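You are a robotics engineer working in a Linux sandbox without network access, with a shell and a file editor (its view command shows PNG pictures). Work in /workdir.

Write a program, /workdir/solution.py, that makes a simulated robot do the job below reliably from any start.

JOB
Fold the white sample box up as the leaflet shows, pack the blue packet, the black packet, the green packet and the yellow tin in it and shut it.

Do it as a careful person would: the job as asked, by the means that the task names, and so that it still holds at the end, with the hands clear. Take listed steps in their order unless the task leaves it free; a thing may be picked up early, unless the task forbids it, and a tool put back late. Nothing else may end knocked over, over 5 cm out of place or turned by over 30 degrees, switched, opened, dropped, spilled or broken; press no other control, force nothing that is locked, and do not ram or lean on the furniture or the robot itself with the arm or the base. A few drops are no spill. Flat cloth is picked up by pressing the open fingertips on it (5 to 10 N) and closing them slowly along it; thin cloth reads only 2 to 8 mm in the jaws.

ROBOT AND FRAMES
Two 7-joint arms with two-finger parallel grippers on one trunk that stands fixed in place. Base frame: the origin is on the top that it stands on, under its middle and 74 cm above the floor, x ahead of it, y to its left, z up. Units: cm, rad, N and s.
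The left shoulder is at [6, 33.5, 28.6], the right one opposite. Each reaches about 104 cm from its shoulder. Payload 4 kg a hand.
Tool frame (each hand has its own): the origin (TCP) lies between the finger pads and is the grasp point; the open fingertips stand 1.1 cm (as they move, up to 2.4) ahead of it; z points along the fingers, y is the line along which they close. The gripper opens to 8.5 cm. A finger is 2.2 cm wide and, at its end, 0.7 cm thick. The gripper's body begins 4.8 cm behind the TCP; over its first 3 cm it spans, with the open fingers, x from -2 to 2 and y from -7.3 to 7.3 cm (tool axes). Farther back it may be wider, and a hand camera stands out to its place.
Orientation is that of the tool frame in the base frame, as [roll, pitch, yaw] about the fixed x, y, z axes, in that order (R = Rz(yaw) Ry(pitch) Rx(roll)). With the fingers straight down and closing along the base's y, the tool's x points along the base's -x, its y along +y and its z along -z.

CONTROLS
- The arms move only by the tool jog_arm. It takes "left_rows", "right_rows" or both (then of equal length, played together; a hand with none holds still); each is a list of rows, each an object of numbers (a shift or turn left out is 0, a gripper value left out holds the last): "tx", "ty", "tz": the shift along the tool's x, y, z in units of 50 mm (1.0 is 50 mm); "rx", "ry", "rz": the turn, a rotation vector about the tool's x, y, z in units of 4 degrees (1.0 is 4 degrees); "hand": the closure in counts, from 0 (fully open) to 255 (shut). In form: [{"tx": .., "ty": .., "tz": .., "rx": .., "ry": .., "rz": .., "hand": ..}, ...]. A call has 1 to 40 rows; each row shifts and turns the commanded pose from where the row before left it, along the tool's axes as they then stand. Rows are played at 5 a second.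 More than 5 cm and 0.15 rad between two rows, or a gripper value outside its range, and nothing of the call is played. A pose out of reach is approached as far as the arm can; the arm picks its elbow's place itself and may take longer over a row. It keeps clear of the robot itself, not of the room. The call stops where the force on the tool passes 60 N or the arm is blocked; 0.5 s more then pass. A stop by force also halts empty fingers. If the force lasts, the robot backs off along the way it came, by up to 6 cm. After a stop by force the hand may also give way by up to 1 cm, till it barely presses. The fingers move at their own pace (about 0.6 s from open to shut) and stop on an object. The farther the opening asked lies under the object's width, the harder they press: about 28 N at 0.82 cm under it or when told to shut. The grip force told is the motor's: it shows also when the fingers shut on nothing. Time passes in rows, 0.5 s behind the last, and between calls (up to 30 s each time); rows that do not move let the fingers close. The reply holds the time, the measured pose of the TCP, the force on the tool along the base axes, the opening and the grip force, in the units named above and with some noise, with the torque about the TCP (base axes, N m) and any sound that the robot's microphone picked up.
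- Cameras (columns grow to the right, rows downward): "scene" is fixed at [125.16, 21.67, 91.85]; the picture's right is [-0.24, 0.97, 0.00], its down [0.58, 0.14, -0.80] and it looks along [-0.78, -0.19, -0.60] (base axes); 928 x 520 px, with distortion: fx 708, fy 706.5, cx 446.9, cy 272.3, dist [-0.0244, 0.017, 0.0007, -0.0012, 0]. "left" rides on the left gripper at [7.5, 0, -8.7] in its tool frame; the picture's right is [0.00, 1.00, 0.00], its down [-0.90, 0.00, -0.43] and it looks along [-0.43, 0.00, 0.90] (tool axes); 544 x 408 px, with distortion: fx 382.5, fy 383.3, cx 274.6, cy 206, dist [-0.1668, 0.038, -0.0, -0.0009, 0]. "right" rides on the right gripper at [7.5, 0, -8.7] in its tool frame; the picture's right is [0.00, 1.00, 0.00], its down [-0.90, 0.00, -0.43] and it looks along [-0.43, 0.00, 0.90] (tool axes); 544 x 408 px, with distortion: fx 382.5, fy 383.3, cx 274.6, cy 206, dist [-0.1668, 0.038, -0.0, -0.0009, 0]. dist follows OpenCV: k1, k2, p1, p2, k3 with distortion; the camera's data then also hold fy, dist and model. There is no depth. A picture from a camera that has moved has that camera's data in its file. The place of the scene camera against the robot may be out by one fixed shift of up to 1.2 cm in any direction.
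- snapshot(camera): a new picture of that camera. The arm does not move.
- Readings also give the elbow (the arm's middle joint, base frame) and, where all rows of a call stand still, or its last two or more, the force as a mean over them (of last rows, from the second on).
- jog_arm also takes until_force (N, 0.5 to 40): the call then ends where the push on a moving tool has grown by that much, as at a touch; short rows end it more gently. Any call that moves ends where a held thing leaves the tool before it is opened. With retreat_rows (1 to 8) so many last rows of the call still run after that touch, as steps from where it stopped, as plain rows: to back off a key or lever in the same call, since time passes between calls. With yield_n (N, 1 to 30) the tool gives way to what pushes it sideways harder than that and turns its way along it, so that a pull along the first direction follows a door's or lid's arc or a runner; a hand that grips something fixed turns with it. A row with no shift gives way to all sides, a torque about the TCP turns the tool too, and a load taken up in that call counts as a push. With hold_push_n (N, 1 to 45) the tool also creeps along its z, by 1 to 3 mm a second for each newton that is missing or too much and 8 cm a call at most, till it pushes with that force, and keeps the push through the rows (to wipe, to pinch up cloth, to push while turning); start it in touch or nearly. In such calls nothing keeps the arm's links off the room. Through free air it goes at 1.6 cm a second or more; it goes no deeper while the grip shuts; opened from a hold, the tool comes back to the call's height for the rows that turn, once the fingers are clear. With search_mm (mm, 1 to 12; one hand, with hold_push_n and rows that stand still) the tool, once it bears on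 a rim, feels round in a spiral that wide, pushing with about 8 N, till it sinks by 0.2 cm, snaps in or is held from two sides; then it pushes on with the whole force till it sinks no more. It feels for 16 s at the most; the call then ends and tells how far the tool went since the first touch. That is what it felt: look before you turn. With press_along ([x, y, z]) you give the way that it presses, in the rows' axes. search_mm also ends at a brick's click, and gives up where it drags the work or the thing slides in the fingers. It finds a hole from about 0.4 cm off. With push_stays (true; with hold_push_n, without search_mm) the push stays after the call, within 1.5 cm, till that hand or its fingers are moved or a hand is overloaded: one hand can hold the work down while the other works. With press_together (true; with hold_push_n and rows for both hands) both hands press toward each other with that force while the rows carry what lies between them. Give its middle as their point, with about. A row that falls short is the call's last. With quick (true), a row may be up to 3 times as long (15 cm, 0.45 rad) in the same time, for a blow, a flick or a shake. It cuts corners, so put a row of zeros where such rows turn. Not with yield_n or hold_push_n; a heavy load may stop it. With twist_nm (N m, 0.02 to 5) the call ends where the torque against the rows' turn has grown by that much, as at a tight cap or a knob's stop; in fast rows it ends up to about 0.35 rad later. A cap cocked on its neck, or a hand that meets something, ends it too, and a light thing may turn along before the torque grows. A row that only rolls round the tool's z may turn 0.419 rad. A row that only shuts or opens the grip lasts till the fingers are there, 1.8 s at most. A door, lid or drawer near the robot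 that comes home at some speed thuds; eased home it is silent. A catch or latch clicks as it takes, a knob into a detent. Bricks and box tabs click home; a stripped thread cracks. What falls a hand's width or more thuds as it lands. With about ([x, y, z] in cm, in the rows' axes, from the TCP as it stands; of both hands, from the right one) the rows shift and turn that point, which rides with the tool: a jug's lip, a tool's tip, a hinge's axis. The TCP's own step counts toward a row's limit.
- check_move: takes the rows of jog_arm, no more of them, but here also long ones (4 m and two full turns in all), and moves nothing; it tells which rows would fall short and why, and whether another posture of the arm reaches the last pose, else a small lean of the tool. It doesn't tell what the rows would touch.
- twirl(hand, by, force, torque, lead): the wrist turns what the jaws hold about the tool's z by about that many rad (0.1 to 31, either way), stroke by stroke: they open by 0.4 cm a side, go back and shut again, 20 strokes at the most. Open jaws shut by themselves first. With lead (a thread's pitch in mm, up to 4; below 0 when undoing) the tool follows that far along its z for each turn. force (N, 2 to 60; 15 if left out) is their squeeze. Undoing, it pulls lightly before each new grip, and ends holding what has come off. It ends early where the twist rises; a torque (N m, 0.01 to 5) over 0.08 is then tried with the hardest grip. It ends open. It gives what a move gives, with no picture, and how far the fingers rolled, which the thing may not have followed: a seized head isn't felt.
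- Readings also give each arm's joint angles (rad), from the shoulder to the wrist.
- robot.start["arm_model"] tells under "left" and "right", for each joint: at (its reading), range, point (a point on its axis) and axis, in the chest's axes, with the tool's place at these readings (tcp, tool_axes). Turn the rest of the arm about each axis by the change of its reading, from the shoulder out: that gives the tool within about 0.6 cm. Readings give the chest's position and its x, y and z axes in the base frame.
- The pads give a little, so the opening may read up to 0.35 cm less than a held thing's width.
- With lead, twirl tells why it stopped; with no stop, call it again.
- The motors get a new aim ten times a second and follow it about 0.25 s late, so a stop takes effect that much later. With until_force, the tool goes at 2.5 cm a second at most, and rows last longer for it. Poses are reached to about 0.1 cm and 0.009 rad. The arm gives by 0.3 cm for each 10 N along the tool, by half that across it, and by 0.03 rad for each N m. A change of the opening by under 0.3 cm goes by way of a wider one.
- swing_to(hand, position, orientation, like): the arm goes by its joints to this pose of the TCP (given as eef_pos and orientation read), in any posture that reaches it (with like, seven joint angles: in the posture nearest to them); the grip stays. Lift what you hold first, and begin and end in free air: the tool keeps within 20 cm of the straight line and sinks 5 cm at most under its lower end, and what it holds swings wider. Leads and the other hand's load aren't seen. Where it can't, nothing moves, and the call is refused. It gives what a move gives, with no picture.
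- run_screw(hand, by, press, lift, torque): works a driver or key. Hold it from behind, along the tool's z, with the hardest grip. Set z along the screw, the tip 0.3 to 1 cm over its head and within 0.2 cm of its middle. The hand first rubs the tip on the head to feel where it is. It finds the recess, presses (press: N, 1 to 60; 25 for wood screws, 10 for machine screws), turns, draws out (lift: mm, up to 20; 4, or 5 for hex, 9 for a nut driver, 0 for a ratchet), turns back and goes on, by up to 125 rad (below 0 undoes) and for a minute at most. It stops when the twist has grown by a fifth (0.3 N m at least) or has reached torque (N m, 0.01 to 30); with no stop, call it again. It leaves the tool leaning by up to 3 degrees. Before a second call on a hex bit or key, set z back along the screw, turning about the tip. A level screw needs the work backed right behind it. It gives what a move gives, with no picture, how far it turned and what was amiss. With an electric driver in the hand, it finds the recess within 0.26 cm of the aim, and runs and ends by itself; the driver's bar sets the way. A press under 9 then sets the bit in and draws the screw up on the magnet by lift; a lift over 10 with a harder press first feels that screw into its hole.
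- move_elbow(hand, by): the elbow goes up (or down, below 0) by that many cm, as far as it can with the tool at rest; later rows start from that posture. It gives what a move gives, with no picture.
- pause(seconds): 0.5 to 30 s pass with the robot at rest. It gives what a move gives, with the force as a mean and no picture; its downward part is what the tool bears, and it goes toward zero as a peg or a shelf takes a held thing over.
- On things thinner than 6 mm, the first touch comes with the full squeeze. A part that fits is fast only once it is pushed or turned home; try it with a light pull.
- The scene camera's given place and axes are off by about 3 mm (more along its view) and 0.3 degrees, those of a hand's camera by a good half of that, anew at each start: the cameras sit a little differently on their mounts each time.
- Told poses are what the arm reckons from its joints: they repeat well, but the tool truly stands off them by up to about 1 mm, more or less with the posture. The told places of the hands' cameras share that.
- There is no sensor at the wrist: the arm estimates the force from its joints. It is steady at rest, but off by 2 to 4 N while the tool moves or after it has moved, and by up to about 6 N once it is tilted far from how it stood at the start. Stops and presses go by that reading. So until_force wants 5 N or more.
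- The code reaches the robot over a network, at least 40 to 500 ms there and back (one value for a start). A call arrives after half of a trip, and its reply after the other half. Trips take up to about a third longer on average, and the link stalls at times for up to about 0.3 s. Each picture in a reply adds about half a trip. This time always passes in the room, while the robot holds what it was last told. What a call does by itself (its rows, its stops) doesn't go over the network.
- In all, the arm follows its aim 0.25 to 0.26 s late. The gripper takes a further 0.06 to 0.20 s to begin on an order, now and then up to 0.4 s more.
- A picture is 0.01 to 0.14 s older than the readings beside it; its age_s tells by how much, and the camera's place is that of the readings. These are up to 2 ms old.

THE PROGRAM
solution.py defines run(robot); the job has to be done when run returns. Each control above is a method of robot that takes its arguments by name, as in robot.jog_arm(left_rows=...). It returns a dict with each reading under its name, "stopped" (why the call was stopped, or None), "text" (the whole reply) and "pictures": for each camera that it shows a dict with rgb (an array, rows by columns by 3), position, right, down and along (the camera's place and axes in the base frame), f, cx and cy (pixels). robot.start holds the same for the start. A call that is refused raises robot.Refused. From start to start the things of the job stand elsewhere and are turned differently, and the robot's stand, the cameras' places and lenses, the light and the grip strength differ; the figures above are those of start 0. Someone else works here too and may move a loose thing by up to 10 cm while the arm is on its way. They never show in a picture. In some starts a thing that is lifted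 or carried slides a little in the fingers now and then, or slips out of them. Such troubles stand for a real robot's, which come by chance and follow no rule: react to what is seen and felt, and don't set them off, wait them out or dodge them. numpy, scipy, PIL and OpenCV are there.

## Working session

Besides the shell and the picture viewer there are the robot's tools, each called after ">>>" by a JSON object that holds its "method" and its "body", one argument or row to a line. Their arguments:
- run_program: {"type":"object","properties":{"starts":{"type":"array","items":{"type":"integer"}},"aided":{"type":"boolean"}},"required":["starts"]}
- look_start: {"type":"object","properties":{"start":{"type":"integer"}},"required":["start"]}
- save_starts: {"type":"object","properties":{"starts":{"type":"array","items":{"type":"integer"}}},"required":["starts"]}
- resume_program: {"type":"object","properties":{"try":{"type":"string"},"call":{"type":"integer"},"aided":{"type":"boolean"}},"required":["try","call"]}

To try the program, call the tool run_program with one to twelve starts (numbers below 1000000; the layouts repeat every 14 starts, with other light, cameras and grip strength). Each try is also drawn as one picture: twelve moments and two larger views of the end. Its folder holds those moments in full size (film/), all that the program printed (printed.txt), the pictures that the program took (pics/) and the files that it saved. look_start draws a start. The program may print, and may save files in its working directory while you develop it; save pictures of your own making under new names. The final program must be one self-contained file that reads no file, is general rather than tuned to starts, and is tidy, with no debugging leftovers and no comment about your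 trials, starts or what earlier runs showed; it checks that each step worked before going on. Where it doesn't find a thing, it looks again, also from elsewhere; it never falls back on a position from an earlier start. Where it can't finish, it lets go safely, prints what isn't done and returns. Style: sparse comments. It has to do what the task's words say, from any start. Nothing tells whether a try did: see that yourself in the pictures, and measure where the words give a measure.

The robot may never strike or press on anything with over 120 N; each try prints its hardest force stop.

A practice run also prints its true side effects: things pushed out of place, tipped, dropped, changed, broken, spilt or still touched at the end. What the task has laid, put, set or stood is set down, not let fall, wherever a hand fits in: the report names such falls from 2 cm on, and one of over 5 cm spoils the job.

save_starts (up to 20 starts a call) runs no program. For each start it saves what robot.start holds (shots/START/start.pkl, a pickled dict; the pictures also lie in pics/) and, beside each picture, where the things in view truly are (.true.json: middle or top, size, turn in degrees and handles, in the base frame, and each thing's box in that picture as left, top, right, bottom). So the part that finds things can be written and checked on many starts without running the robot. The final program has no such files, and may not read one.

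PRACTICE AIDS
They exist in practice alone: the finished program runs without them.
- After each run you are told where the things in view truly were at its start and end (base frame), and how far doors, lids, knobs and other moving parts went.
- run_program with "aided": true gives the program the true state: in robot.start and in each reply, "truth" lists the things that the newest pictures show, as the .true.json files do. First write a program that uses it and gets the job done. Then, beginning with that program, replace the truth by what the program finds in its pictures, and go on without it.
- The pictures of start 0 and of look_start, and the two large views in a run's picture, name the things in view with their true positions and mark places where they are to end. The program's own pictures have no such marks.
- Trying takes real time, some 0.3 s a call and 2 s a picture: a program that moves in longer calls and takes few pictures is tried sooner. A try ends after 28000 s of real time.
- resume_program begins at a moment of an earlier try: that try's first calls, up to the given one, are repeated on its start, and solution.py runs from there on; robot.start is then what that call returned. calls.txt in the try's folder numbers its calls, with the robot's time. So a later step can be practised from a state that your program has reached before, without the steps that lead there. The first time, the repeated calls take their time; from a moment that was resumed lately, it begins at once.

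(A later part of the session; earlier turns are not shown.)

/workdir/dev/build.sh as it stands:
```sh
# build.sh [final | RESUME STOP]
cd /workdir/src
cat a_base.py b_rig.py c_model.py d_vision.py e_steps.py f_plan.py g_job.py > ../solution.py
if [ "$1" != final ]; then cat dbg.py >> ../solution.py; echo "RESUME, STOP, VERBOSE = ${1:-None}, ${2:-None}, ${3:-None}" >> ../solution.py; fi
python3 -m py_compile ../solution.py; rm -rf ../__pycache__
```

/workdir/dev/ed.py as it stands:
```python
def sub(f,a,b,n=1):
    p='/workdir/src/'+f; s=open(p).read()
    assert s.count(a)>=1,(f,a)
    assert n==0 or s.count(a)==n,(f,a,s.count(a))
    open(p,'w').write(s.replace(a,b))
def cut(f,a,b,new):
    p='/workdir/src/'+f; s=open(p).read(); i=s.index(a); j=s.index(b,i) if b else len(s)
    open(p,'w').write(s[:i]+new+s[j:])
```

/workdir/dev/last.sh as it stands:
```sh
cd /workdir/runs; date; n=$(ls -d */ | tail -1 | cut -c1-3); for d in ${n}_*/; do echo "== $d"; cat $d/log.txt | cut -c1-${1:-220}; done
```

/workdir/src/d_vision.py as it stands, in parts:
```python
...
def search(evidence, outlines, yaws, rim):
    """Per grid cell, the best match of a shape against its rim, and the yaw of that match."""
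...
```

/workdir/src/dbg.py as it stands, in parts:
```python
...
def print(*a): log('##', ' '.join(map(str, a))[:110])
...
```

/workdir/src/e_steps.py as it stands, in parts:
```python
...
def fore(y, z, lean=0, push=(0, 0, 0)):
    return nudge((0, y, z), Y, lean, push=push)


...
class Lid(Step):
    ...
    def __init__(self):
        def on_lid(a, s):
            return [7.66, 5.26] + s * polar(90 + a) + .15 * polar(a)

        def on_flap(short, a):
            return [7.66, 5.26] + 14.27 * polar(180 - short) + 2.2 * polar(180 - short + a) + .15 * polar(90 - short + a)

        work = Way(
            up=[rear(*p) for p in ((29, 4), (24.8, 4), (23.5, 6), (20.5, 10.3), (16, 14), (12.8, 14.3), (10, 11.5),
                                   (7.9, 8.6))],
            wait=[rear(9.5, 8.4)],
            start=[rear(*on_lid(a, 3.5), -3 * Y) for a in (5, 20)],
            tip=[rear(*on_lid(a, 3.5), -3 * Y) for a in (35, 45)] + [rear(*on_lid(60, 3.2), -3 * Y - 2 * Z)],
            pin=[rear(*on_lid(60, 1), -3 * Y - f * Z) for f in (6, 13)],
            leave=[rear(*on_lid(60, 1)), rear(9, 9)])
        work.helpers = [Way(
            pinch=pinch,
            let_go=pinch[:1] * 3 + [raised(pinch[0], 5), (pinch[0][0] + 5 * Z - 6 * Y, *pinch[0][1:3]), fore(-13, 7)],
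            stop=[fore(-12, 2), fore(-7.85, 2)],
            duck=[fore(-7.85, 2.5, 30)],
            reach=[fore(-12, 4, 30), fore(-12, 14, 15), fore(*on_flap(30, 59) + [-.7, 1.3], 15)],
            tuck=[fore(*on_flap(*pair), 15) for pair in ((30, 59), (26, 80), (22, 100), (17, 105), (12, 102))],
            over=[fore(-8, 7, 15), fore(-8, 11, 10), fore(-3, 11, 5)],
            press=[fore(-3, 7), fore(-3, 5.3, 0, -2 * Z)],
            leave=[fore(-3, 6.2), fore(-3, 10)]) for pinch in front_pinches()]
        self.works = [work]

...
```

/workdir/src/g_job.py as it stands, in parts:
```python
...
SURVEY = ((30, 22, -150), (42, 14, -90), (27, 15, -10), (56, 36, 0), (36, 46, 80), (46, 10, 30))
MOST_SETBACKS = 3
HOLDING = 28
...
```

```bash
sh /workdir/dev/last.sh 170
```

```text
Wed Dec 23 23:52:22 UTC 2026
== 041_start7/
/workdir/runs/040_start7/state318.pkl
[318 805s 518r] FOLD back right 0 0
   hover False at [ 53.4  -4.7 166. ] err [-0.07 -0.06] 0.0
[322 816s 525r] FOLD back right 0 0
      330 [pinch]) l p [-0.01 -7.35  4.92] lag [0.01 0.02 0.09] F [ 1. -0.  0.] gap 0.96 | lbe=87 lf=62 rbe=85 | [0.07 0.06] -0
      332 [near] r p [-0.   29.78  1.9 ] lag [0.   0.1  0.06] F [-0.  2. -0.] gap 8.50 | lbe=87 lf=62 rbe=85 | [0.07 0.06] -0
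      334 [swing] r p [-0.03 11.97 20.6 ] lag [ 0.05  0.06 -0.15] F [-3.  4.  2.] gap 8.50 | lbe=87 llwng=96 l=14 lf=82 rbe=85 | [0.07 0.06] -0
      337 [leave] r p [-0.05 29.48 11.31] lag [ 0.05 -0.01  0.05] F [-1.  1. -0.] gap 8.50 | lbe=87 llwng=96 lf=63 rbe=85 | [0.07 0.06] -0
      339 [leave]) l p [-0.01 -7.35  4.92] lag [0.01 0.02 0.09] F [ 2. -0.  1.] gap 3.49 | lbe=87 llwng=96 lf=63 rbe=85 | [0.07 0.06] -0
   look at [ 53.5  -4.5 166. ] err [-0.07 -0.24] 0.0 m0.94 n1 back=27 | bw=25 fw=90 iw=96 llwng=96 lf=63 rlwng=95 wt=83
[342 856s 560r] FOLD lid right 0 0
      350 [pinch]) l p [-0.02 -7.39  4.94] lag [0.02 0.06 0.07] F [-0. -2.  1.] gap 0.96 | bw=25 lbe=87 llwng=96 lf=63 rbe=85 rlwng=95 | [0.12 0.05] -0
      352 [up] r p [0.04 9.34 8.84] lag [-0.04  0.03  0.12] F [-1.  3.  1.] gap 8.50 | bw=87 lbe=89 llwng=96 l=6 lf=63 rbe=89 rlwng=95 | [0.02 0.03] -0
      355 [wait]) r p [ 0.03 10.93  8.71] lag [-0.03  0.05  0.05] F [-0.  2. -0.] gap 8.50 | bw=79 lbe=89 llwng=96 l=4 lf=63 rbe=89 rlwng=95 | [0.12 0.05] -0
      357 [let_go] l p [ -0.03 -14.07   7.97] lag [ 0.03 -0.03  0.08] F [-0.  1.  1.] gap 8.50 | bw=78 lbe=89 llwng=96 l=5 lf=63 rbe=89 rlwng=95 | [0.02 0.03] -0
      359 [stop] l p [ 0.01 -8.97  3.06] lag [-0.01  0.02 -0.01] F [ 1. -2.  0.] gap 8.50 | bw=78 lbe=89 llwng=96 l=5 lf=63 rbe=89 rlwng=95 | [0.12 0.05] -0
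      361 [start] r p [0.07 8.05 8.94] lag [-0.01 -0.16  0.04] F [-2.  8.  1.] gap 8.50 | bw=90 lbe=90 llwng=96 l=15 lf=63 rbe=90 rlwng=95 | [ 0.07 -0.17] -0
      363 [duck] l p [-0.06 -9.38  2.84] lag [0.06 0.05 0.02] F [-3. -5. -3.] gap 8.50 | bw=90 lbe=90 llwng=96 l=20 lf=63 rbe=90 rlwng=95 | [0.02 0.03] -0
      365 [tip] r p [0.01 6.26 7.43] lag [ 0.08  0.   -0.17] F [-1.  4.  7.] gap 8.50 | bw=90 lbe=90 llwng=96 l=60 lf=62 rbe=90 rlwng=95 | [0.02 0.03] -1
      367 [pin] r p [0.03 7.93 6.49] lag [ 0.23  0.36 -0.99] F [-2.  1. 18.] gap 8.50 | bw=90 lbe=90 llwng=96 l=60 lf=62 rbe=90 rlwng=95 | [-0.    0.12] -1
      369 [reach] l p [-0.01 -8.72 13.4 ] lag [ 0.01 -0.01  0.09] F [-1.  0. -0.] gap 8.50 | bw=90 lbe=90 llwng=96 l=60 lf=62 rbe=90 rlwng=95 | [-0.    0.12] -1
      371 [tuck] l p [-0.01 -7.84  6.67] lag [0.01 0.06 0.08] F [-3. -2.  0.] gap 8.50 | bw=89 lbe=90 llwng=96 l=80 lf=95 rbe=90 rlwng=95 | [-0.03  0.22] -0
      373 [over] l p [-0.01 -4.19 11.88] lag [0.01 0.   0.07] F [ 2. -0.  1.] gap 8.50 | bw=89 lbe=90 llwng=96 l=80 lf=95 rbe=90 rlwng=95 | [-0.    0.12] -0
      375 [press] l p [ 0.02 -4.13  6.2 ] lag [ 0.02  0.02 -0.  ] F [ 0. -2.  4.] gap 8.50 | bw=89 lbe=90 llwng=96 l=92 lf=88 rbe=90 rlwng=95 | [-0.    0.12] -0
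      378 [leave] r p [ 0.02 10.51  9.32] lag [-0.02 -0.04  0.04] F [-2.  1. -2.] gap 8.50 | bw=89 lbe=90 llwng=96 l=93 lf=87 rbe=90 rlwng=95 | [-0.    0.12] -0
      380 [leave][:1] l p [-0.01 -4.12  7.18] lag [0.01 0.02 0.07] F [ 0. -0. -0.] gap 8.50 | bw=89 lbe=90 llwng=96 l=93 lf=87 rbe=90 rlwng=95 | [-0.    0.12] -0
      382 [leave][1:] l p [ 0.04 -4.11 10.92] lag [-0.04  0.01  0.13] F [ 1.  2. -1.] gap 8.50 | bw=89 lbe=90 llwng=96 l=93 lf=87 rbe=90 rlwng=95 | [-0.    0.12] -0
   look at [ 53.6  -4.9 165.2] err [-0.26  0.19] -0.8 m0.98 n2 lid=90 | bw=89 fw=90 iw=98 llwng=96 l=93 lf=87 rlwng=95 wt=81
## The box is folded, packed and shut.
END 656r bw=89 fw=90 iw=98 lbe=90 lfe=90 llwng=96 ls=89 l=93 lf=87 rbe=90 rfe=90 rlwng=95 rs=89 wt=81
```

View /workdir/runs/041_start7/shots1.png

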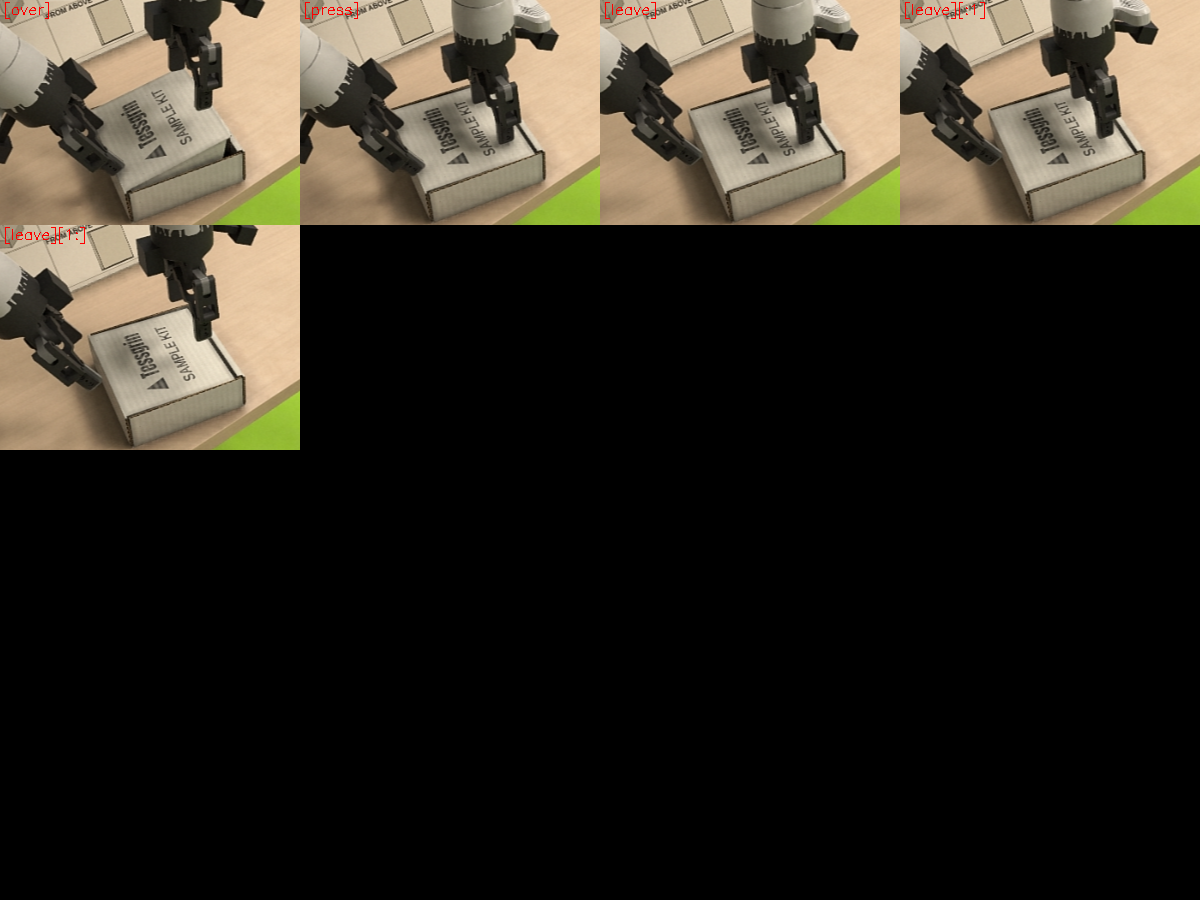

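```bash
cd /workdir; ls runs/041_start7/pics | tail -6; ls runs/041_start7/film; python3 -c "
import cv2,glob,numpy as np
fs=sorted(glob.glob('runs/041_start7/pics/*.png'))[-2:]
cv2.imwrite('dev/v.png',np.hstack([cv2.imread(f)[:408] for f in fs]))"; ls start0 start0/pics
```

```text
429_scene.json
429_scene.png
433_right.json
433_right.png
435_left.json
435_left.png
00_0s.png
01_73s.png
02_140s.png
03_231s.png
04_380s.png
05_593s.png
06_834s.png
07_873s.png
08_891s.png
09_899s.png
10_914s.png
11_949s.png
start0:
pics

start0/pics:
000_left.json
000_left.png
000_right.json
000_right.png
000_scene.json
000_scene.png
```

View /workdir/dev/v.png

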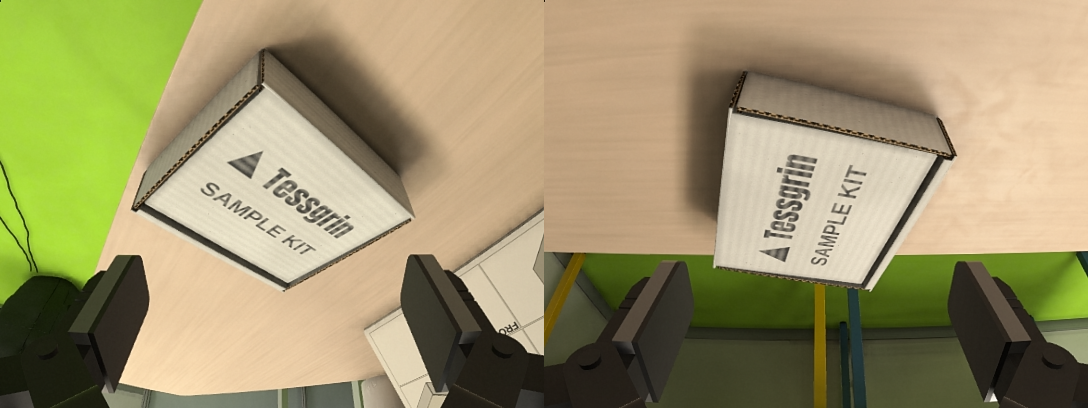

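```bash
cd /workdir/src && cat > /tmp/e.py <<'EOF'
exec(open('../dev/ed.py').read())
sub('e_steps.py', "press=[fore(-3, 7), fore(-3, 5.3, 0, -2 * Z)],", "press=[fore(-3, 7), fore(-3, 5.35)],")
sub('g_job.py', "MOST_SETBACKS = 3", "MOST_SETBACKS = 4")
EOF
python3 /tmp/e.py && sh ../dev/build.sh; cat > ../dev/brief.sh <<'EOF'
# brief.sh [run number]: anomalies with the step they came in
cd /workdir/runs; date; n=${1:-$(ls -d */ | tail -1 | cut -c1-3)}
for d in ${n}_*/; do echo "== $d"; python3 - $d <<'PY'
import sys,re
L=open(sys.argv[1]+'log.txt').read().split('\n'); step=''; shown=None; n={}
for l in L:
    if l.startswith('['):
        step=l; k=l.split()[3]; n[k]=n.get(k,0)+1; continue
    odd = l.startswith(('##','END','Trace','  File','    ')) and not l.startswith('      ') and 'click, click' not in l or l.startswith(('   hover','   found','   press')) or re.match(r'^[A-Za-z]+Error',l)
    m=re.search(r'bears ([-\d.]+)',l); odd = odd or m and float(m[1])<.55
    m=re.search(r'err \[ *([-\d.]+) +([-\d.]+) *\] ([-\d.]+) m([\d.]+)',l); odd = odd or m and (max(abs(float(m[1])),abs(float(m[2])))>.55 or abs(float(m[3]))>2 or float(m[4])<.88)
    if odd:
        if shown is not step and not l.startswith(('END','## The box is')): print(step[:130]); shown=step
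        print(l[:150])
print(n, step[:18])
PY
done
EOF
```

```text
(no output)
```

>>> {"method": "run_program", "body": {
  "starts": [0,1,2,3,5,6],
  "aided": true
}}

```text
start 0: the program ran to its end; ended at 1307 s after 464 calls; force stops 0; side effects: none; picture: runs/042_start0/film.png
truly, at the start (base frame, cm): white sample box middle [17.6, -13.6, 0.2], turned 115.0 degrees; blue packet middle [28.2, 15.9, 1.0], turned -103.0 degrees; white sample box inside top [17.4, -13.7, 0.3], turned 115.0 degrees; black packet middle [39.5, 23.5, 0.9], turned 2.0 degrees; green packet middle [36.0, 2.6, 1.0], turned 130.0 degrees; yellow tin middle [47.4, 7.4, 0.9], turned -61.0 degrees; white sample box left front ear middle [31.6, -19.5, 0.2], turned to -0.0 degrees (shut 90.0, open 0.0); white sample box inner wall middle [32.1, -6.9, 0.2], turned to -0.0 degrees (shut 90.0, open 0.0); white sample box wall top middle [29.5, -8.1, 0.2], turned to -0.0 degrees (shut 90.0, open 0.0); white sample box front wall middle [26.9, -9.3, 0.2], turned to -0.0 degrees (shut 90.0, open 0.0); white sample box left side middle [22.3, -23.8, 0.2], turned to 0.0 degrees (shut 90.0, open 0.0); white sample box right front ear middle [22.2, 0.9, 0.2], turned to -0.0 degrees (shut 90.0, open 0.0); white sample box left back ear middle [13.1, -28.1, 0.2], turned to 0.0 degrees (shut 90.0, open 0.0)
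truly, at the end (base frame, cm): white sample box middle [30.3, -11.4, 0.2], turned -16.0 degrees; blue packet middle [26.7, -12.7, 1.3], turned -106.0 degrees; white sample box inside top [30.3, -11.2, 0.3], turned -16.0 degrees; black packet middle [34.6, -9.1, 1.2], turned 74.0 degrees; green packet middle [15.8, 24.0, 1.0], turned 0.0 degrees; yellow tin middle [16.1, -24.0, 0.9], turned -62.0 degrees; white sample box wall top middle [28.3, -18.5, 5.3], turned to 81.3 degrees (shut 90.0, open 0.0); white sample box right front ear middle [33.8, -20.1, 2.8], turned to 89.6 degrees (shut 90.0, open 0.0); white sample box front wall middle [28.2, -18.8, 2.7], turned to 89.5 degrees (shut 90.0, open 0.0); white sample box inner wall middle [28.4, -18.1, 2.8], turned to 97.8 degrees (shut 90.0, open 0.0); white sample box lid flap middle [38.1, 15.5, 2.0], turned to 61.8 degrees (shut 90.0, open 0.0); white sample box right side middle [38.7, -13.8, 2.7], turned to 88.8 degrees (shut 90.0, open 0.0)
truly, parts that move: white sample box left front ear turns from 90 (shut) to 0 (open) degrees: -0 at the start, -25.8 to 154.1 on the way, 89.6 at the end; white sample box inner wall turns from 90 (shut) to 0 (open) degrees: -0 at the start, -0.1 to 121.6 on the way, 97.8 at the end; white sample box wall top turns from 90 (shut) to 0 (open) degrees: -0 at the start, -0 to 81.5 on the way, 81.3 at the end; white sample box front wall turns from 90 (shut) to 0 (open) degrees: -0 at the start, -0.1 to 90.7 on the way, 89.5 at the end; white sample box left side turns from 90 (shut) to 0 (open) degrees: 0 at the start, 0 to 145.6 on the way, 88.8 at the end; white sample box right front ear turns from 90 (shut) to 0 (open) degrees: -0 at the start, -27.9 to 154.9 on the way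, 89.6 at the end; white sample box left back ear turns from 90 (shut) to 0 (open) degrees: 0 at the start, -25.8 to 154.8 on the way, 85.6 at the end; white sample box right side turns from 90 (shut) to 0 (open) degrees: -0 at the start, -0 to 146.4 on the way, 88.8 at the end

start 1: the program ran to its end; ended at 288 s after 93 calls; force stops 0; side effects: kit box on the floor; picture: runs/042_start1/film.png
truly, at the start (base frame, cm): white sample box middle [17.0, -4.1, 0.2], turned -160.0 degrees; blue packet middle [24.3, 20.4, 1.0], turned 63.0 degrees; white sample box inside top [17.1, -4.2, 0.3], turned -160.0 degrees; black packet middle [17.2, 39.5, 0.9], turned 168.0 degrees; green packet middle [8.2, 20.2, 1.0], turned -164.0 degrees; yellow tin middle [17.0, 29.1, 0.9], turned 103.0 degrees; white sample box left side middle [27.5, -0.2, 0.2], turned to -0.0 degrees (shut 90.0, open 0.0); white sample box left front ear middle [23.9, 9.4, 0.2], turned to -0.0 degrees (shut 90.0, open 0.0); white sample box left back ear middle [31.1, -9.7, 0.2], turned to 0.0 degrees (shut 90.0, open 0.0); white sample box front wall middle [13.4, 5.5, 0.2], turned to -0.0 degrees (shut 90.0, open 0.0); white sample box left lid wing middle [33.6, -19.5, 0.2], turned to -0.0 degrees (shut 90.0, open 0.0); white sample box back wall middle [20.6, -13.7, 0.2], turned to -0.0 degrees (shut 90.0, open 0.0); white sample box wall top middle [12.4, 8.2, 0.2], turned to -0.0 degrees (shut 90.0, open 0.0); white sample box inner wall middle [11.4, 10.9, 0.2], turned to -0.0 degrees (shut 90.0, open 0.0); white sample box lid middle [24.0, -22.7, 0.2], turned to -0.0 degrees (shut 90.0, open 0.0); white sample box right side middle [6.5, -8.0, 0.2], turned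 to -0.0 degrees (shut 90.0, open 0.0)
truly, at the end (base frame, cm): white sample box middle [17.6, -13.2, -73.8], turned -170.0 degrees; blue packet middle [24.3, 20.4, 1.0], turned 63.0 degrees; white sample box inside top [17.7, -13.4, -73.7], turned -170.0 degrees; black packet middle [17.2, 39.5, 0.9], turned 168.0 degrees; green packet middle [8.2, 20.2, 1.0], turned -164.0 degrees; yellow tin middle [17.0, 29.1, 0.9], turned 103.0 degrees
truly, parts that move: white sample box left side turns from 90 (shut) to 0 (open) degrees: -0 at the start, -0 to 146.9 on the way, 84.4 at the end; white sample box left front ear turns from 90 (shut) to 0 (open) degrees: -0 at the start, -27.9 to -0 on the way, -12.3 at the end; white sample box left back ear turns from 90 (shut) to 0 (open) degrees: 0 at the start, -27.9 to 0 on the way, -12.4 at the end; white sample box front wall turns from 90 (shut) to 0 (open) degrees: -0 at the start, -0 to 0.1 on the way, 0.1 at the end; white sample box left lid wing turns from 90 (shut) to 0 (open) degrees: -0 at the start, -0 to -0 on the way, -0 at the end; white sample box back wall turns from 90 (shut) to 0 (open) degrees: -0 at the start, -0 to 0.3 on the way, 0.3 at the end; white sample box wall top turns from 90 (shut) to 0 (open) degrees: -0 at the start, -0 to -0 on the way, -0 at the end; white sample box inner wall turns from 90 (shut) to 0 (open) degrees: -0 at the start, -0 to -0 on the way, -0 at the end

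start 2: the program ran to its end; ended at 995 s after 366 calls; force stops 0; side effects: none; picture: runs/042_start2/film.png
truly, at the start (base frame, cm): white sample box middle [53.2, 14.3, 0.2], turned -175.0 degrees; blue packet middle [46.5, 48.9, 1.0], turned 28.0 degrees; white sample box inside top [53.2, 14.1, 0.3], turned -175.0 degrees; black packet middle [48.5, 38.6, 0.9], turned 121.0 degrees; green packet middle [58.2, 46.3, 1.0], turned 162.0 degrees; yellow tin middle [58.8, 56.2, 0.9], turned -67.0 degrees; leaflet middle [20.0, -5.5, 13.3], turned 94.0 degrees; white sample box right back ear middle [42.9, 3.2, 0.2], turned to 0.0 degrees (shut 90.0, open 0.0); white sample box right side middle [42.0, 13.4, 0.2], turned to -0.0 degrees (shut 90.0, open 0.0); white sample box right lid wing middle [44.7, -6.7, 0.2], turned to 0.0 degrees (shut 90.0, open 0.0); white sample box back wall middle [54.0, 4.1, 0.2], turned to -0.0 degrees (shut 90.0, open 0.0); white sample box right front ear middle [41.2, 23.6, 0.2], turned to -0.0 degrees (shut 90.0, open 0.0); white sample box lid middle [54.8, -5.6, 0.2], turned to -0.0 degrees (shut 90.0, open 0.0); white sample box front wall middle [52.3, 24.5, 0.2], turned to -0.0 degrees (shut 90.0, open 0.0); white sample box lid flap middle [55.6, -14.8, 0.2], turned to 0.0 degrees (shut 90.0, open 0.0); white sample box wall top middle [52.1, 27.4, 0.2], turned to -0.0 degrees (shut 90.0, open 0.0)
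truly, at the end (base frame, cm): white sample box middle [52.1, -2.4, 0.2], turned -176.0 degrees; black nozzle holder middle [37.0, -43.0, 2.6], turned -90.0 degrees; red suction cup middle [43.0, -34.0, 0.9], turned -90.0 degrees; green seal ring middle [49.0, -43.0, 1.5], turned -90.0 degrees; seal rest middle [49.0, -43.0, 0.8], turned 90.0 degrees; grey end plate middle [41.0, -64.0, 1.8], turned 90.0 degrees
truly, parts that move: white sample box right back ear turns from 90 (shut) to 0 (open) degrees: 0 at the start, -27.9 to 157.2 on the way, 89.6 at the end; white sample box right side turns from 90 (shut) to 0 (open) degrees: -0 at the start, -0 to 146.8 on the way, 89.3 at the end; white sample box right lid wing turns from 90 (shut) to 0 (open) degrees: 0 at the start, 0 to 166 on the way, 93.8 at the end; white sample box back wall turns from 90 (shut) to 0 (open) degrees: -0 at the start, -0.5 to 90.5 on the way, 89.3 at the end; white sample box right front ear turns from 90 (shut) to 0 (open) degrees: -0 at the start, -27.9 to 156.1 on the way, 89.6 at the end; white sample box lid turns from 90 (shut) to 0 (open) degrees: -0 at the start, -0.6 to 91.5 on the way, 91.5 at the end; white sample box front wall turns from 90 (shut) to 0 (open) degrees: -0 at the start, -0.1 to 90.7 on the way, 89.5 at the end; white sample box lid flap turns from 90 (shut) to 0 (open) degrees: 0 at the start, 0 to 115.4 on the way, 88.6 at the end

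start 3: the program ran to its end; ended at 1143 s after 415 calls; force stops 0; side effects: none; picture: runs/042_start3/film.png
truly, at the start (base frame, cm): white sample box middle [52.5, 17.0, 0.2], turned 176.0 degrees; blue packet middle [46.6, 55.0, 1.0], turned 81.0 degrees; white sample box inside top [52.5, 16.9, 0.3], turned 176.0 degrees; black packet middle [49.0, 46.0, 0.9], turned 76.0 degrees; green packet middle [37.4, 41.7, 1.0], turned -86.0 degrees; yellow tin middle [57.4, 53.3, 0.9], turned 143.0 degrees; leaflet middle [18.8, 3.8, 13.3], turned 100.0 degrees; white sample box right back ear middle [40.6, 7.8, 0.2], turned to 0.0 degrees (shut 90.0, open 0.0); white sample box right lid wing middle [40.9, -2.4, 0.2], turned to 0.0 degrees (shut 90.0, open 0.0); white sample box right side middle [41.4, 17.9, 0.2], turned to -0.0 degrees (shut 90.0, open 0.0); white sample box back wall middle [51.8, 6.8, 0.2], turned to -0.0 degrees (shut 90.0, open 0.0); white sample box lid middle [51.0, -2.8, 0.2], turned to -0.0 degrees (shut 90.0, open 0.0); white sample box right front ear middle [42.2, 28.1, 0.2], turned to -0.0 degrees (shut 90.0, open 0.0); white sample box lid flap middle [50.3, -12.0, 0.2], turned to 0.0 degrees (shut 90.0, open 0.0); white sample box left back ear middle [62.9, 6.0, 0.2], turned to 0.0 degrees (shut 90.0, open 0.0); white sample box left lid wing middle [61.1, -3.9, 0.2], turned to 0.0 degrees (shut 90.0, open 0.0)
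truly, at the end (base frame, cm): white sample box middle [50.8, 29.9, 0.2], turned -172.0 degrees; blue packet middle [53.5, 32.7, 1.3], turned -81.0 degrees; white sample box inside top [50.8, 29.7, 0.3], turned -172.0 degrees; black packet middle [47.9, 26.0, 1.2], turned 98.0 degrees; green packet middle [47.1, 32.7, 1.3], turned 98.0 degrees; yellow tin middle [54.1, 25.9, 1.2], turned 62.0 degrees; white sample box wall top middle [49.8, 37.2, 5.4], turned to 73.7 degrees (shut 90.0, open 0.0); black nozzle holder middle [37.0, -43.0, 2.6], turned -90.0 degrees; white sample box inner wall middle [49.8, 36.8, 2.9], turned to 105.2 degrees (shut 90.0, open 0.0); white sample box front wall middle [49.7, 37.5, 2.7], turned to 89.7 degrees (shut 90.0, open 0.0); white sample box right side middle [42.2, 28.7, 2.7], turned to 88.7 degrees (shut 90.0, open 0.0); red suction cup middle [42.9, -34.1, 0.9], turned -94.0 degrees; green seal ring middle [49.0, -43.0, 1.5], turned -90.0 degrees; white sample box left front ear middle [55.5, 37.9, 2.8], turned to 89.6 degrees (shut 90.0, open 0.0); seal rest middle [49.0, -43.0, 0.8], turned 90.0 degrees; white sample box right back ear middle [46.0, 21.6, 2.8], turned to 86.3 degrees (shut 90.0, open 0.0)
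truly, parts that move: white sample box right back ear turns from 90 (shut) to 0 (open) degrees: 0 at the start, -27.9 to 155.9 on the way, 86.3 at the end; white sample box right lid wing turns from 90 (shut) to 0 (open) degrees: 0 at the start, 0 to 166.1 on the way, 93.5 at the end; white sample box right side turns from 90 (shut) to 0 (open) degrees: -0 at the start, -0 to 146.6 on the way, 88.7 at the end; white sample box back wall turns from 90 (shut) to 0 (open) degrees: -0 at the start, -0.2 to 2.5 on the way, 0 at the end; white sample box lid turns from 90 (shut) to 0 (open) degrees: -0 at the start, -0.6 to 0.1 on the way, -0 at the end; white sample box right front ear turns from 90 (shut) to 0 (open) degrees: -0 at the start, -27.9 to 155.4 on the way, 89.6 at the end; white sample box lid flap turns from 90 (shut) to 0 (open) degrees: 0 at the start, 0 to 116.4 on the way, 21.8 at the end; white sample box left back ear turns from 90 (shut) to 0 (open) degrees: 0 at the start, -27.9 to 151.4 on the way, 83.7 at the end

start 5: the program ran to its end; ended at 1218 s after 397 calls; force stops 0; side effects: none; picture: runs/042_start5/film.png
truly, at the start (base frame, cm): white sample box middle [13.4, -16.3, 0.2], turned 33.0 degrees; white sample box inside top [13.4, -16.1, 0.3], turned 33.0 degrees; black packet middle [31.7, -34.6, 0.9], turned -74.0 degrees; green packet middle [39.3, -39.4, 1.0], turned -49.0 degrees; leaflet middle [26.5, 8.0, 13.3], turned -49.0 degrees; white sample box right front ear middle [28.4, -18.8, 0.2], turned to -0.0 degrees (shut 90.0, open 0.0); white sample box inner wall middle [22.1, -29.6, 0.2], turned to -0.0 degrees (shut 90.0, open 0.0); white sample box right side middle [22.9, -10.2, 0.2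], turned to -0.0 degrees (shut 90.0, open 0.0); white sample box wall top middle [20.6, -27.3, 0.2], turned to -0.0 degrees (shut 90.0, open 0.0); white sample box front wall middle [19.0, -24.8, 0.2], turned to -0.0 degrees (shut 90.0, open 0.0); white sample box right back ear middle [17.3, -1.6, 0.2], turned to 0.0 degrees (shut 90.0, open 0.0)
truly, at the end (base frame, cm): white sample box middle [40.0, -48.9, 0.2], turned -11.0 degrees; blue packet middle [13.9, -12.0, 1.0], turned 29.0 degrees; white sample box inside top [40.1, -48.7, 0.3], turned -11.0 degrees; black packet middle [11.8, 12.1, 0.9], turned -30.0 degrees; yellow tin middle [12.0, -0.1, 0.9], turned 27.0 degrees; white sample box left back ear middle [35.6, -40.1, 2.9], turned to 78.8 degrees (shut 90.0, open 0.0); white sample box right back ear middle [47.5, -42.2, 2.9], turned to 76.6 degrees (shut 90.0, open 0.0); white sample box inner wall middle [38.4, -57.7, 6.1], turned to 80.3 degrees (shut 90.0, open 0.0); white sample box left side middle [31.4, -47.3, 2.7], turned to 86.4 degrees (shut 90.0, open 0.0); white sample box right side middle [48.7, -50.5, 2.7], turned to 86.1 degrees (shut 90.0, open 0.0); white sample box back wall middle [41.9, -38.9, 0.2], turned to 0.0 degrees (shut 90.0, open 0.0); white sample box wall top middle [38.0, -59.6, 4.5], turned to 15.6 degrees (shut 90.0, open 0.0); white sample box left front ear middle [32.9, -55.2, 2.9], turned to 85.8 degrees (shut 90.0, open 0.0); white sample box right front ear middle [44.5, -57.3, 2.9], turned to 87.3 degrees (shut 90.0, open 0.0); white sample box lid middle [43.7, -29.3, 0.2], turned to -0.0 degrees (shut 90.0, open 0.0); white sample box front wall middle [38.3, -58.0, 2.2], turned to 52.1 degrees (shut 90.0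, open 0.0)
truly, parts that move: white sample box right front ear turns from 90 (shut) to 0 (open) degrees: -0 at the start, -28.7 to 156.4 on the way, 87.3 at the end; white sample box inner wall turns from 90 (shut) to 0 (open) degrees: -0 at the start, -0 to 133.4 on the way, 80.3 at the end; white sample box right side turns from 90 (shut) to 0 (open) degrees: -0 at the start, -0 to 147.1 on the way, 86.1 at the end; white sample box wall top turns from 90 (shut) to 0 (open) degrees: -0 at the start, -0.9 to 31.1 on the way, 15.6 at the end; white sample box front wall turns from 90 (shut) to 0 (open) degrees: -0 at the start, -0.3 to 94.8 on the way, 52.1 at the end; white sample box right back ear turns from 90 (shut) to 0 (open) degrees: 0 at the start, -28.6 to 155.6 on the way, 76.6 at the end; white sample box right lid wing turns from 90 (shut) to 0 (open) degrees: 0 at the start, 0 to 0.3 on the way, 0.3 at the end; white sample box back wall turns from 90 (shut) to 0 (open) degrees: -0 at the start, -1.1 to 1.1 on the way, 0 at the end

start 6: the program ran to its end; ended at 1021 s after 374 calls; force stops 0; side effects: none; picture: runs/042_start6/film.png
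truly, at the start (base frame, cm): white sample box middle [51.4, 2.6, 0.2], turned -157.0 degrees; blue packet middle [55.5, 30.8, 1.0], turned 26.0 degrees; white sample box inside top [51.5, 2.4, 0.3], turned -157.0 degrees; black packet middle [55.7, 39.6, 0.9], turned 57.0 degrees; green packet middle [41.2, 34.3, 1.0], turned 163.0 degrees; yellow tin middle [31.4, 30.2, 0.9], turned -103.0 degrees; white sample box right front ear middle [37.1, 7.6, 0.2], turned to -0.0 degrees (shut 90.0, open 0.0); leaflet middle [18.5, -4.0, 13.3], turned 88.0 degrees; white sample box right side middle [41.1, -1.8, 0.2], turned to -0.0 degrees (shut 90.0, open 0.0); white sample box front wall middle [47.4, 12.0, 0.2], turned to -0.0 degrees (shut 90.0, open 0.0); white sample box wall top middle [46.3, 14.6, 0.2], turned to -0.0 degrees (shut 90.0, open 0.0); white sample box inner wall middle [45.2, 17.3, 0.2], turned to -0.0 degrees (shut 90.0, open 0.0); white sample box right back ear middle [45.1, -11.2, 0.2], turned to 0.0 degrees (shut 90.0, open 0.0); white sample box back wall middle [55.4, -6.8, 0.2], turned to -0.0 degrees (shut 90.0, open 0.0); white sample box left front ear middle [57.7, 16.4, 0.2], turned to -0.0 degrees (shut 90.0, open 0.0); white sample box left side middle [61.7, 7.0, 0.2], turned to -0.0 degrees (shut 90.0, open 0.0)
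truly, at the end (base frame, cm): white sample box middle [49.7, 38.9, 0.2], turned 174.0 degrees; blue packet middle [53.0, 40.6, 1.3], turned -96.0 degrees; white sample box inside top [49.7, 38.8, 0.3], turned 174.0 degrees; black packet middle [45.8, 35.5, 1.2], turned 85.0 degrees; green packet middle [46.5, 42.3, 1.3], turned -96.0 degrees; yellow tin middle [31.4, 30.2, 0.9], turned -103.0 degrees; white sample box wall top middle [50.5, 46.2, 5.3], turned to 79.2 degrees (shut 90.0, open 0.0); white sample box right side middle [41.1, 39.8, 2.7], turned to 89.4 degrees (shut 90.0, open 0.0); white sample box right back ear middle [43.0, 31.5, 2.7], turned to 75.4 degrees (shut 90.0, open 0.0); white sample box inner wall middle [50.4, 45.9, 2.9], turned to 99.8 degrees (shut 90.0, open 0.0); white sample box front wall middle [50.5, 46.6, 2.7], turned to 89.5 degrees (shut 90.0, open 0.0); red suction cup middle [43.0, -44.0, 0.9], turned -90.0 degrees; black nozzle holder middle [37.0, -53.0, 2.6], turned -90.0 degrees; white sample box left back ear middle [54.8, 30.4, 2.8], turned to 77.1 degrees (shut 90.0, open 0.0); white sample box left side middle [58.4, 38.0, 2.7], turned to 88.7 degrees (shut 90.0, open 0.0); green seal ring middle [49.0, -53.0, 1.5], turned -90.0 degrees
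truly, parts that move: white sample box right front ear turns from 90 (shut) to 0 (open) degrees: -0 at the start, -33.7 to 159 on the way, 89.6 at the end; white sample box right side turns from 90 (shut) to 0 (open) degrees: -0 at the start, -0 to 148.2 on the way, 89.4 at the end; white sample box front wall turns from 90 (shut) to 0 (open) degrees: -0 at the start, -0.1 to 90.5 on the way, 89.5 at the end; white sample box wall top turns from 90 (shut) to 0 (open) degrees: -0 at the start, -0 to 79.9 on the way, 79.2 at the end; white sample box inner wall turns from 90 (shut) to 0 (open) degrees: -0 at the start, -0 to 113.5 on the way, 99.8 at the end; white sample box right back ear turns from 90 (shut) to 0 (open) degrees: 0 at the start, -33.7 to 152.4 on the way, 75.4 at the end; white sample box back wall turns from 90 (shut) to 0 (open) degrees: -0 at the start, -0.3 to 2.8 on the way, -0 at the end; white sample box left front ear turns from 90 (shut) to 0 (open) degrees: -0 at the start, -27.9 to 155.6 on the way, 89.6 at the end
```

```bash
sh /workdir/dev/brief.sh
```

```text
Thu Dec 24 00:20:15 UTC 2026
== 042_start0/
[80 296s 342r] PARK yellow tin left db0.0 [48.  7.  0.] -> [ 16. -24.   0.] err [0.1 0.1]
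     >> 87 jog_arm stopped in row 15 (left hand): the force on the tool changed by as much as was asked
[322 994s 866r] PACK blue packet left db0.5 [28. 24.  0.] -> [ 27. -13.  74.] err [3.3 1.2]
   found blue packet [25. 23.  5.] err [0.1 0.2]
[337 1026s 888r] PACK black packet right db0.0 [12. 12.  0.] -> [35. -9. 74.] err [0.1 0. ]
## Setback: the black packet is not in the box
[354 1069s 912r] PACK black packet right db0.0 [ 38.  -8. 138.] -> [35. -9. 74.] err [2.99 1.41]
   found black packet [ 37.  -7. 159.] err [2.4 1.6]
[358 1075s 916r] PACK black packet left db0.0 [ 37.  -7. 159.] -> [35. -9. 74.] err [2.4 1.6]
   found black packet [ 37.  -8. 322.] err [2.55 0.9 ]
[363 1089s 924r] PACK black packet left db0.5 [ 37.  -8. 322.] -> [35. -9. 74.] err [2.55 0.9 ]
   found black packet [ 37.  -7. 159.] err [2.7 1.6]
[367 1097s 929r] PACK black packet left db0.0 [ 37.  -7. 159.] -> [35. -9. 74.] err [2.7 1.6]
   found black packet [ 37.  -8. 153.] err [2.6 1.3]
[371 1104s 933r] PACK black packet left db0.0 [ 37.  -8. 153.] -> [35. -9. 74.] err [2.6 1.3]
     >> 375 jog_arm stopped in row 14 (left hand): the force on the tool changed by as much as was asked
## Setback: the left hand met something on its way down
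[383 1134s 950r] PACK black packet right db0.0 [ 37.  -8. 153.] -> [35. -9. 74.] err [2.6 1.4]
   found black packet [ 37.  -8. 147.] err [2.4 1.3]
[387 1140s 955r] PACK black packet right db0.0 [ 37.  -8. 147.] -> [35. -9. 74.] err [2.4 1.3]
   found black packet [ 37.  -8. 141.] err [2.4 1.3]
[391 1146s 959r] PACK black packet left db0.5 [ 37.  -8. 141.] -> [35. -9. 74.] err [2.4 1.3]
   found black packet [ 37.  -8. 163.] err [2.5 1.1]
[397 1166s 970r] PACK black packet left db0.5 [ 37.  -8. 163.] -> [35. -9. 74.] err [2.5 1.1]
   found black packet [ 37.  -7. 161.] err [2.85 1.7 ]
[401 1179s 977r] PACK black packet right db0.0 [ 37.  -7. 161.] -> [35. -9. 74.] err [2.85 1.7 ]
   found black packet [ 37.  -7. 165.] err [2.6 1.7]
[407 1197s 989r] PACK black packet right db0.0 [ 37.  -7. 165.] -> [35. -9. 74.] err [2.6 1.7]
   found black packet [ 37.  -8. 148.] err [2.5 1.6]
[412 1211s 997r] PACK black packet right db0.0 [ 37.  -8. 148.] -> [35. -9. 74.] err [2.5 1.6]
   found black packet [ 37.  -7. 159.] err [2.6 1.7]
[416 1217s 1002r] PACK black packet right db0.0 [ 37.  -7. 159.] -> [35. -9. 74.] err [2.6 1.7]
   found black packet [ 37.  -7. 153.] err [2.6 1.7]
[420 1223s 1006r] PACK black packet right db0.0 [ 37.  -7. 153.] -> [35. -9. 74.] err [2.6 1.7]
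     >> 424 jog_arm stopped in row 14 (right hand): the force on the tool changed by as much as was asked
## Setback: the right hand met something on its way down
[431 1250s 1021r] PACK black packet left db0.0 [ 37.  -7. 153.] -> [35. -9. 74.] err [2.6 1.7]
   found black packet [ 37.  -7. 164.] err [2.4 1.7]
[435 1261s 1028r] PACK black packet left db0.0 [ 37.  -7. 164.] -> [35. -9. 74.] err [2.4 1.7]
   found black packet [ 37.  -7. 164.] err [2.5 1.9]
[439 1267s 1033r] PACK black packet left db0.0 [ 37.  -7. 164.] -> [35. -9. 74.] err [2.5 1.9]
   found black packet [ 37.  -7. 164.] err [2.5 1.8]
[443 1273s 1037r] PACK black packet left db0.0 [ 37.  -7. 164.] -> [35. -9. 74.] err [2.5 1.8]
   found black packet [ 37.  -7. 159.] err [2.6  1.95]
[447 1279s 1041r] PACK black packet left db0.0 [ 37.  -7. 159.] -> [35. -9. 74.] err [2.6  1.95]
   found black packet [ 37.  -7. 155.] err [2.6 1.9]
[451 1285s 1046r] PACK black packet left db0.0 [ 37.  -7. 155.] -> [35. -9. 74.] err [2.6 1.9]
   found black packet [ 37.  -7. 165.] err [2.4 1.6]
[455 1291s 1050r] PACK black packet left db0.0 [ 37.  -7. 165.] -> [35. -9. 74.] err [2.4 1.6]
   found black packet [ 37.  -7. 154.] err [2.5  1.85]
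[459 1297s 1054r] PACK black packet left db0.0 [ 37.  -7. 154.] -> [35. -9. 74.] err [2.5  1.85]
   found black packet [ 37.  -7. 159.] err [2.6 1.9]
## Stopped, as the work makes no headway. Not done: black packet, green packet, yellow tin, back, lid
END 1060r fw=90 iw=98 lbe=86 lfe=90 llwng=95 ls=89 lf=62 rbe=86 rfe=90 rlwng=96 rs=89 wt=81
{'survey': 1, 'FOLD': 12, 'PARK': 4, 'SLIDE': 4, 'PACK': 25} [459 1297s 1054r] 
== 042_start1/
[55 163s 166r] FOLD s+ left 0 5
     >> 65 jog_arm heard: thud, thud
   press right F [ 1.  1. -0.] miss [-0.16 -0.11 -1.92]
## Setback: the blank gives way
   look at [  16.7  -61.3 -109.2] err [ 9.34 47.15] 60.8 m1.00 n2 s+=0 | lbe=-12 lfe=-12 ls=85
## Setback: there is no place where the arms can do the next fold
   look at [   8.8  -85.3 -116.8] err [21.23 69.39] 53.2 m1.00 n2 s+=0 | lbe=-12 lfe=-12 ls=85
## Setback: there is no place where the arms can do the next fold
## Setback: the box does not look as it should
## Stopped, as the box does not look as it should. Not done: ('side', 1), ('ear', -1, -1), ('ear', -1, 1), ('ear'
END 264r lbe=-12 lfe=-12 ls=85
{'survey': 1, 'FOLD': 2, 'SLIDE': 1} [55 163s 166r] FOL
== 042_start2/
[290 794s 673r] PACK green packet left db0.0 [ 58.  46. 163.] -> [ 49.  -0. 272.] err [-0.15  0.1 ]
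     >> 299 jog_arm stopped in row 14 (left hand): the force on the tool changed by as much as was asked
[330 900s 743r] FOLD lid right 0 0
   hover False at [  52.1   -2.4 -176.2] err [-0.1  -0.16] 0.8
## The box is folded, packed and shut.
END 814r bw=89 fw=90 iw=96 lbe=90 lfe=90 llwng=97 ls=89 l=92 lf=89 rbe=90 rfe=90 rlwng=94 rs=89 wt=84
{'survey': 1, 'FOLD': 14, 'SLIDE': 2, 'PACK': 4} [334 911s 750r] FO
== 042_start3/
[293 827s 707r] PACK black packet left db0.5 [26. 38.  0.] -> [ 48.  27. 458.] err [-0.2  0.1]
     >> 300 jog_arm stopped in row 14 (left hand): the force on the tool changed by as much as was asked
[327 906s 757r] FOLD back right 0 0
   look at [  50.5   31.3 -172.3] err [0.01 0.69] 0.7 m0.93 n1 back=-2 | fw=90 iw=99 llwng=97 lf=24 rlwng=94 wt=78
## Setback: the fold stands at only -2 degrees
   look at [  50.5   30.9 -172.5] err [0.04 1.12] 0.5 m0.94 n2 back=-2 | fw=90 iw=99 llwng=97 lf=24 rlwng=94 wt=78
[347 958s 795r] FOLD back right 0 0
   look at [  50.6   30.  -172.5] err [0.05 1.23] 0.5 m0.93 n1 back=-2 | fw=90 iw=101 llwng=97 lf=22 rlwng=94 wt=76
## Setback: the fold stands at only -2 degrees
   look at [  50.6   29.9 -172.5] err [0.05 1.36] 0.5 m0.93 n2 back=-2 | fw=90 iw=101 llwng=97 lf=22 rlwng=94 wt=76
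[368 1013s 834r] FOLD back right 0 0
## Setback: the fold stands at only 0 degrees
   look at [  50.7   29.3 -172.1] err [0.13 1.14] -0.1 m0.94 n2 back=-1 | fw=90 iw=104 llwng=97 lf=22 rlwng=94 wt=75
[389 1069s 873r] FOLD back right 0 1
   hover False at [  50.6   30.3 -172.5] err [0.08 0.14] -0.5
[394 1082s 880r] FOLD back right 0 0
   hover False at [  50.7   29.9 -172.1] err [0.07 0.58] -0.1
[399 1097s 888r] FOLD back right 0 0
## Setback: the fold stands at only 0 degrees
## Stopped, as the fold stands at only 0 degrees. Not done: back, lid
END 920r fw=90 iw=104 lbe=84 lfe=90 llwng=97 ls=89 lf=22 rbe=86 rfe=90 rlwng=94 rs=89 wt=74
{'survey': 1, 'FOLD': 17, 'SLIDE': 4, 'PARK': 1, 'PACK': 4} [399 1097s 888r] F
== 042_start5/
[48 116s 118r] FOLD s+ left 0 23
## Setback: no free way for the arms
[94 264s 257r] PARK green packet right db0.0 [ 39. -39. 132.] -> [38. 18. 30.] err [0.1 0.2]
     >> 102 jog_arm stopped in row 15 (right hand): the force on the tool changed by as much as was asked
[172 501s 435r] PARK yellow tin right db0.5 [ 24. -43.  30.] -> [12.  0. 30.] err [ 0.25 -0.05]
## Setback: the yellow tin is not between the fingers
   found yellow tin [ 31. -40.   0.] err [ 0.15 -0.1 ]
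[187 540s 467r] PARK yellow tin right db0.5 [ 31. -40.   0.] -> [ 12.   0. 300.] err [ 0.15 -0.1 ]
     >> 194 jog_arm stopped in row 15 (right hand): the force on the tool changed by as much as was asked
[224 664s 581r] PARK black packet right db0.0 [ 34. -60.  30.] -> [ 12.  12. 150.] err [ 0.  -0.1]
     >> 232 jog_arm stopped in row 15 (right hand): the force on the tool changed by as much as was asked
[300 898s 747r] FOLD front right 0 3
     >> 307 jog_arm stopped in row 11 (left hand): the arm was blocked
## Setback: the left hand stopped: stopped in row 11 (left hand): the arm was blocked; the commanded pose is now 
[318 950s 777r] FOLD front right 0 1
   hover False at [ 40.6 -47.3  -5.6] err [ 0.17 -0.33] 0.4
[323 970s 788r] FOLD front right 0 1
     >> 337 jog_arm stopped in row 1 (left hand): the arm was blocked
## Setback: the left hand stopped: stopped in row 1 (left hand): the arm was blocked; the commanded pose is now t
[347 1038s 833r] FOLD front right 0 3
     >> 354 jog_arm stopped in row 11 (left hand): the arm was blocked
## Setback: the left hand stopped: stopped in row 11 (left hand): the arm was blocked; the commanded pose is now 
[365 1087s 863r] FOLD front right 0 2
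## Setback: the tabs did not click home
## Stopped, as the tabs did not click home. Not done: front, ('wing', -1), ('wing', 1), flap, blue packet, black 
END 959r fw=45 iw=14 lbe=79 lfe=86 ls=80 rbe=77 rfe=87 rs=69 wt=5
{'survey': 1, 'SLIDE': 7, 'FOLD': 13, 'PARK': 6} [365 1087s 863r] F
== 042_start6/
[106 266s 243r] FOLD e++ right 0 0
   hover False at [  51.7    2.6 -156.8] err [-0.16  0.13] 0.2
[158 397s 351r] PARK blue packet left db0.5 [56. 31. 26.] -> [ 34. -32. 240.] err [0.1  0.05]
## Setback: the blue packet is not between the fingers
[171 444s 385r] PARK blue packet left db0.5 [56. 31. 26.] -> [ 36. -30.   0.] err [-3.5  -4.15]
   found blue packet [59. 35. 27.] err [-0.1 -0.1]
[196 526s 457r] PARK black packet left db0.5 [56. 40. 56.] -> [ 48. -32. 120.] err [0. 0.]
     >> 204 jog_arm stopped in row 15 (left hand): the force on the tool changed by as much as was asked
[322 889s 737r] PACK blue packet left db0.0 [ 54. -14.   0.] -> [ 53.  41. 264.] err [-0.1 -0.1]
     >> 330 jog_arm stopped in row 15 (left hand): the force on the tool changed by as much as was asked
[347 950s 772r] PACK green packet left db0.0 [ 38. -26.   0.] -> [ 47.  43. 265.] err [-0.1 -0.1]
## Setback: there is no room for the yellow tin
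## Setback: there is no room for the yellow tin
## Setback: there is no room for the yellow tin
## Setback: there is no room for the yellow tin
## Stopped, as there is no room for the yellow tin. Not done: yellow tin, back, lid
END 812r fw=90 iw=100 lbe=77 lfe=90 llwng=93 ls=89 lf=63 rbe=75 rfe=90 rlwng=95 rs=89 wt=79
{'survey': 1, 'FOLD': 12, 'PARK': 5, 'SLIDE': 3, 'PACK': 3} [347 950s 772r] PA
```

```bash
cd /workdir/runs; head -12 042_start1/log.txt | cut -c1-170; ls 042_start1/film; sed -n 52,68p 042_start1/calls.txt | tr '\n' ';'
```

```text
[25 68s 75r] survey at [  17.    -3.9 -159.6] err [-0.04 -0.17] 0.4 blu [24 20 63] bla [ 17  40 -10] gre [ 8 20 15] yel [17 29  0]
[25 68s 75r] FOLD s- right 0 3
   settle 0.00 bears 0.87
   look at [  17.1   -4.  -160. ] err [-0.15 -0.1 ] 0.0 m0.97 n1 s-=87 | lbe=-12 lfe=-12 ls=85
[46 133s 141r] SLIDE right [-9.  0.  5.] 0.0 to [ 29.1 -18.  170. ] 8
[55 163s 166r] FOLD s+ left 0 5
     >> 65 jog_arm heard: thud, thud
   press right F [ 1.  1. -0.] miss [-0.16 -0.11 -1.92]
## Setback: the blank gives way
   look at [  16.7  -61.3 -109.2] err [ 9.34 47.15] 60.8 m1.00 n2 s+=0 | lbe=-12 lfe=-12 ls=85
## Setback: there is no place where the arms can do the next fold
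   look at [   8.8  -85.3 -116.8] err [21.23 69.39] 53.2 m1.00 n2 s+=0 | lbe=-12 lfe=-12 ls=85
00_0s.png
01_17s.png
02_36s.png
03_62s.png
04_78s.png
05_101s.png
06_115s.png
07_145s.png
08_173s.png
09_197s.png
10_254s.png
11_288s.png
52 157.7 s jog_arm;53 160.2 s jog_arm;54 163.4 s jog_arm;55 163.5 s snapshot;56 172.6 s jog_arm;57 175.7 s jog_arm;58 175.8 s snapshot;59 177.1 s jog_arm;60 180.8 s jog_arm;61 181.6 s jog_arm;62 185.2 s jog_arm;63 186.9 s jog_arm;64 187.8 s jog_arm;65 188.6 s jog_arm;66 190.8 s jog_arm;67 192.1 s jog_arm;68 193.3 s jog_arm;
```

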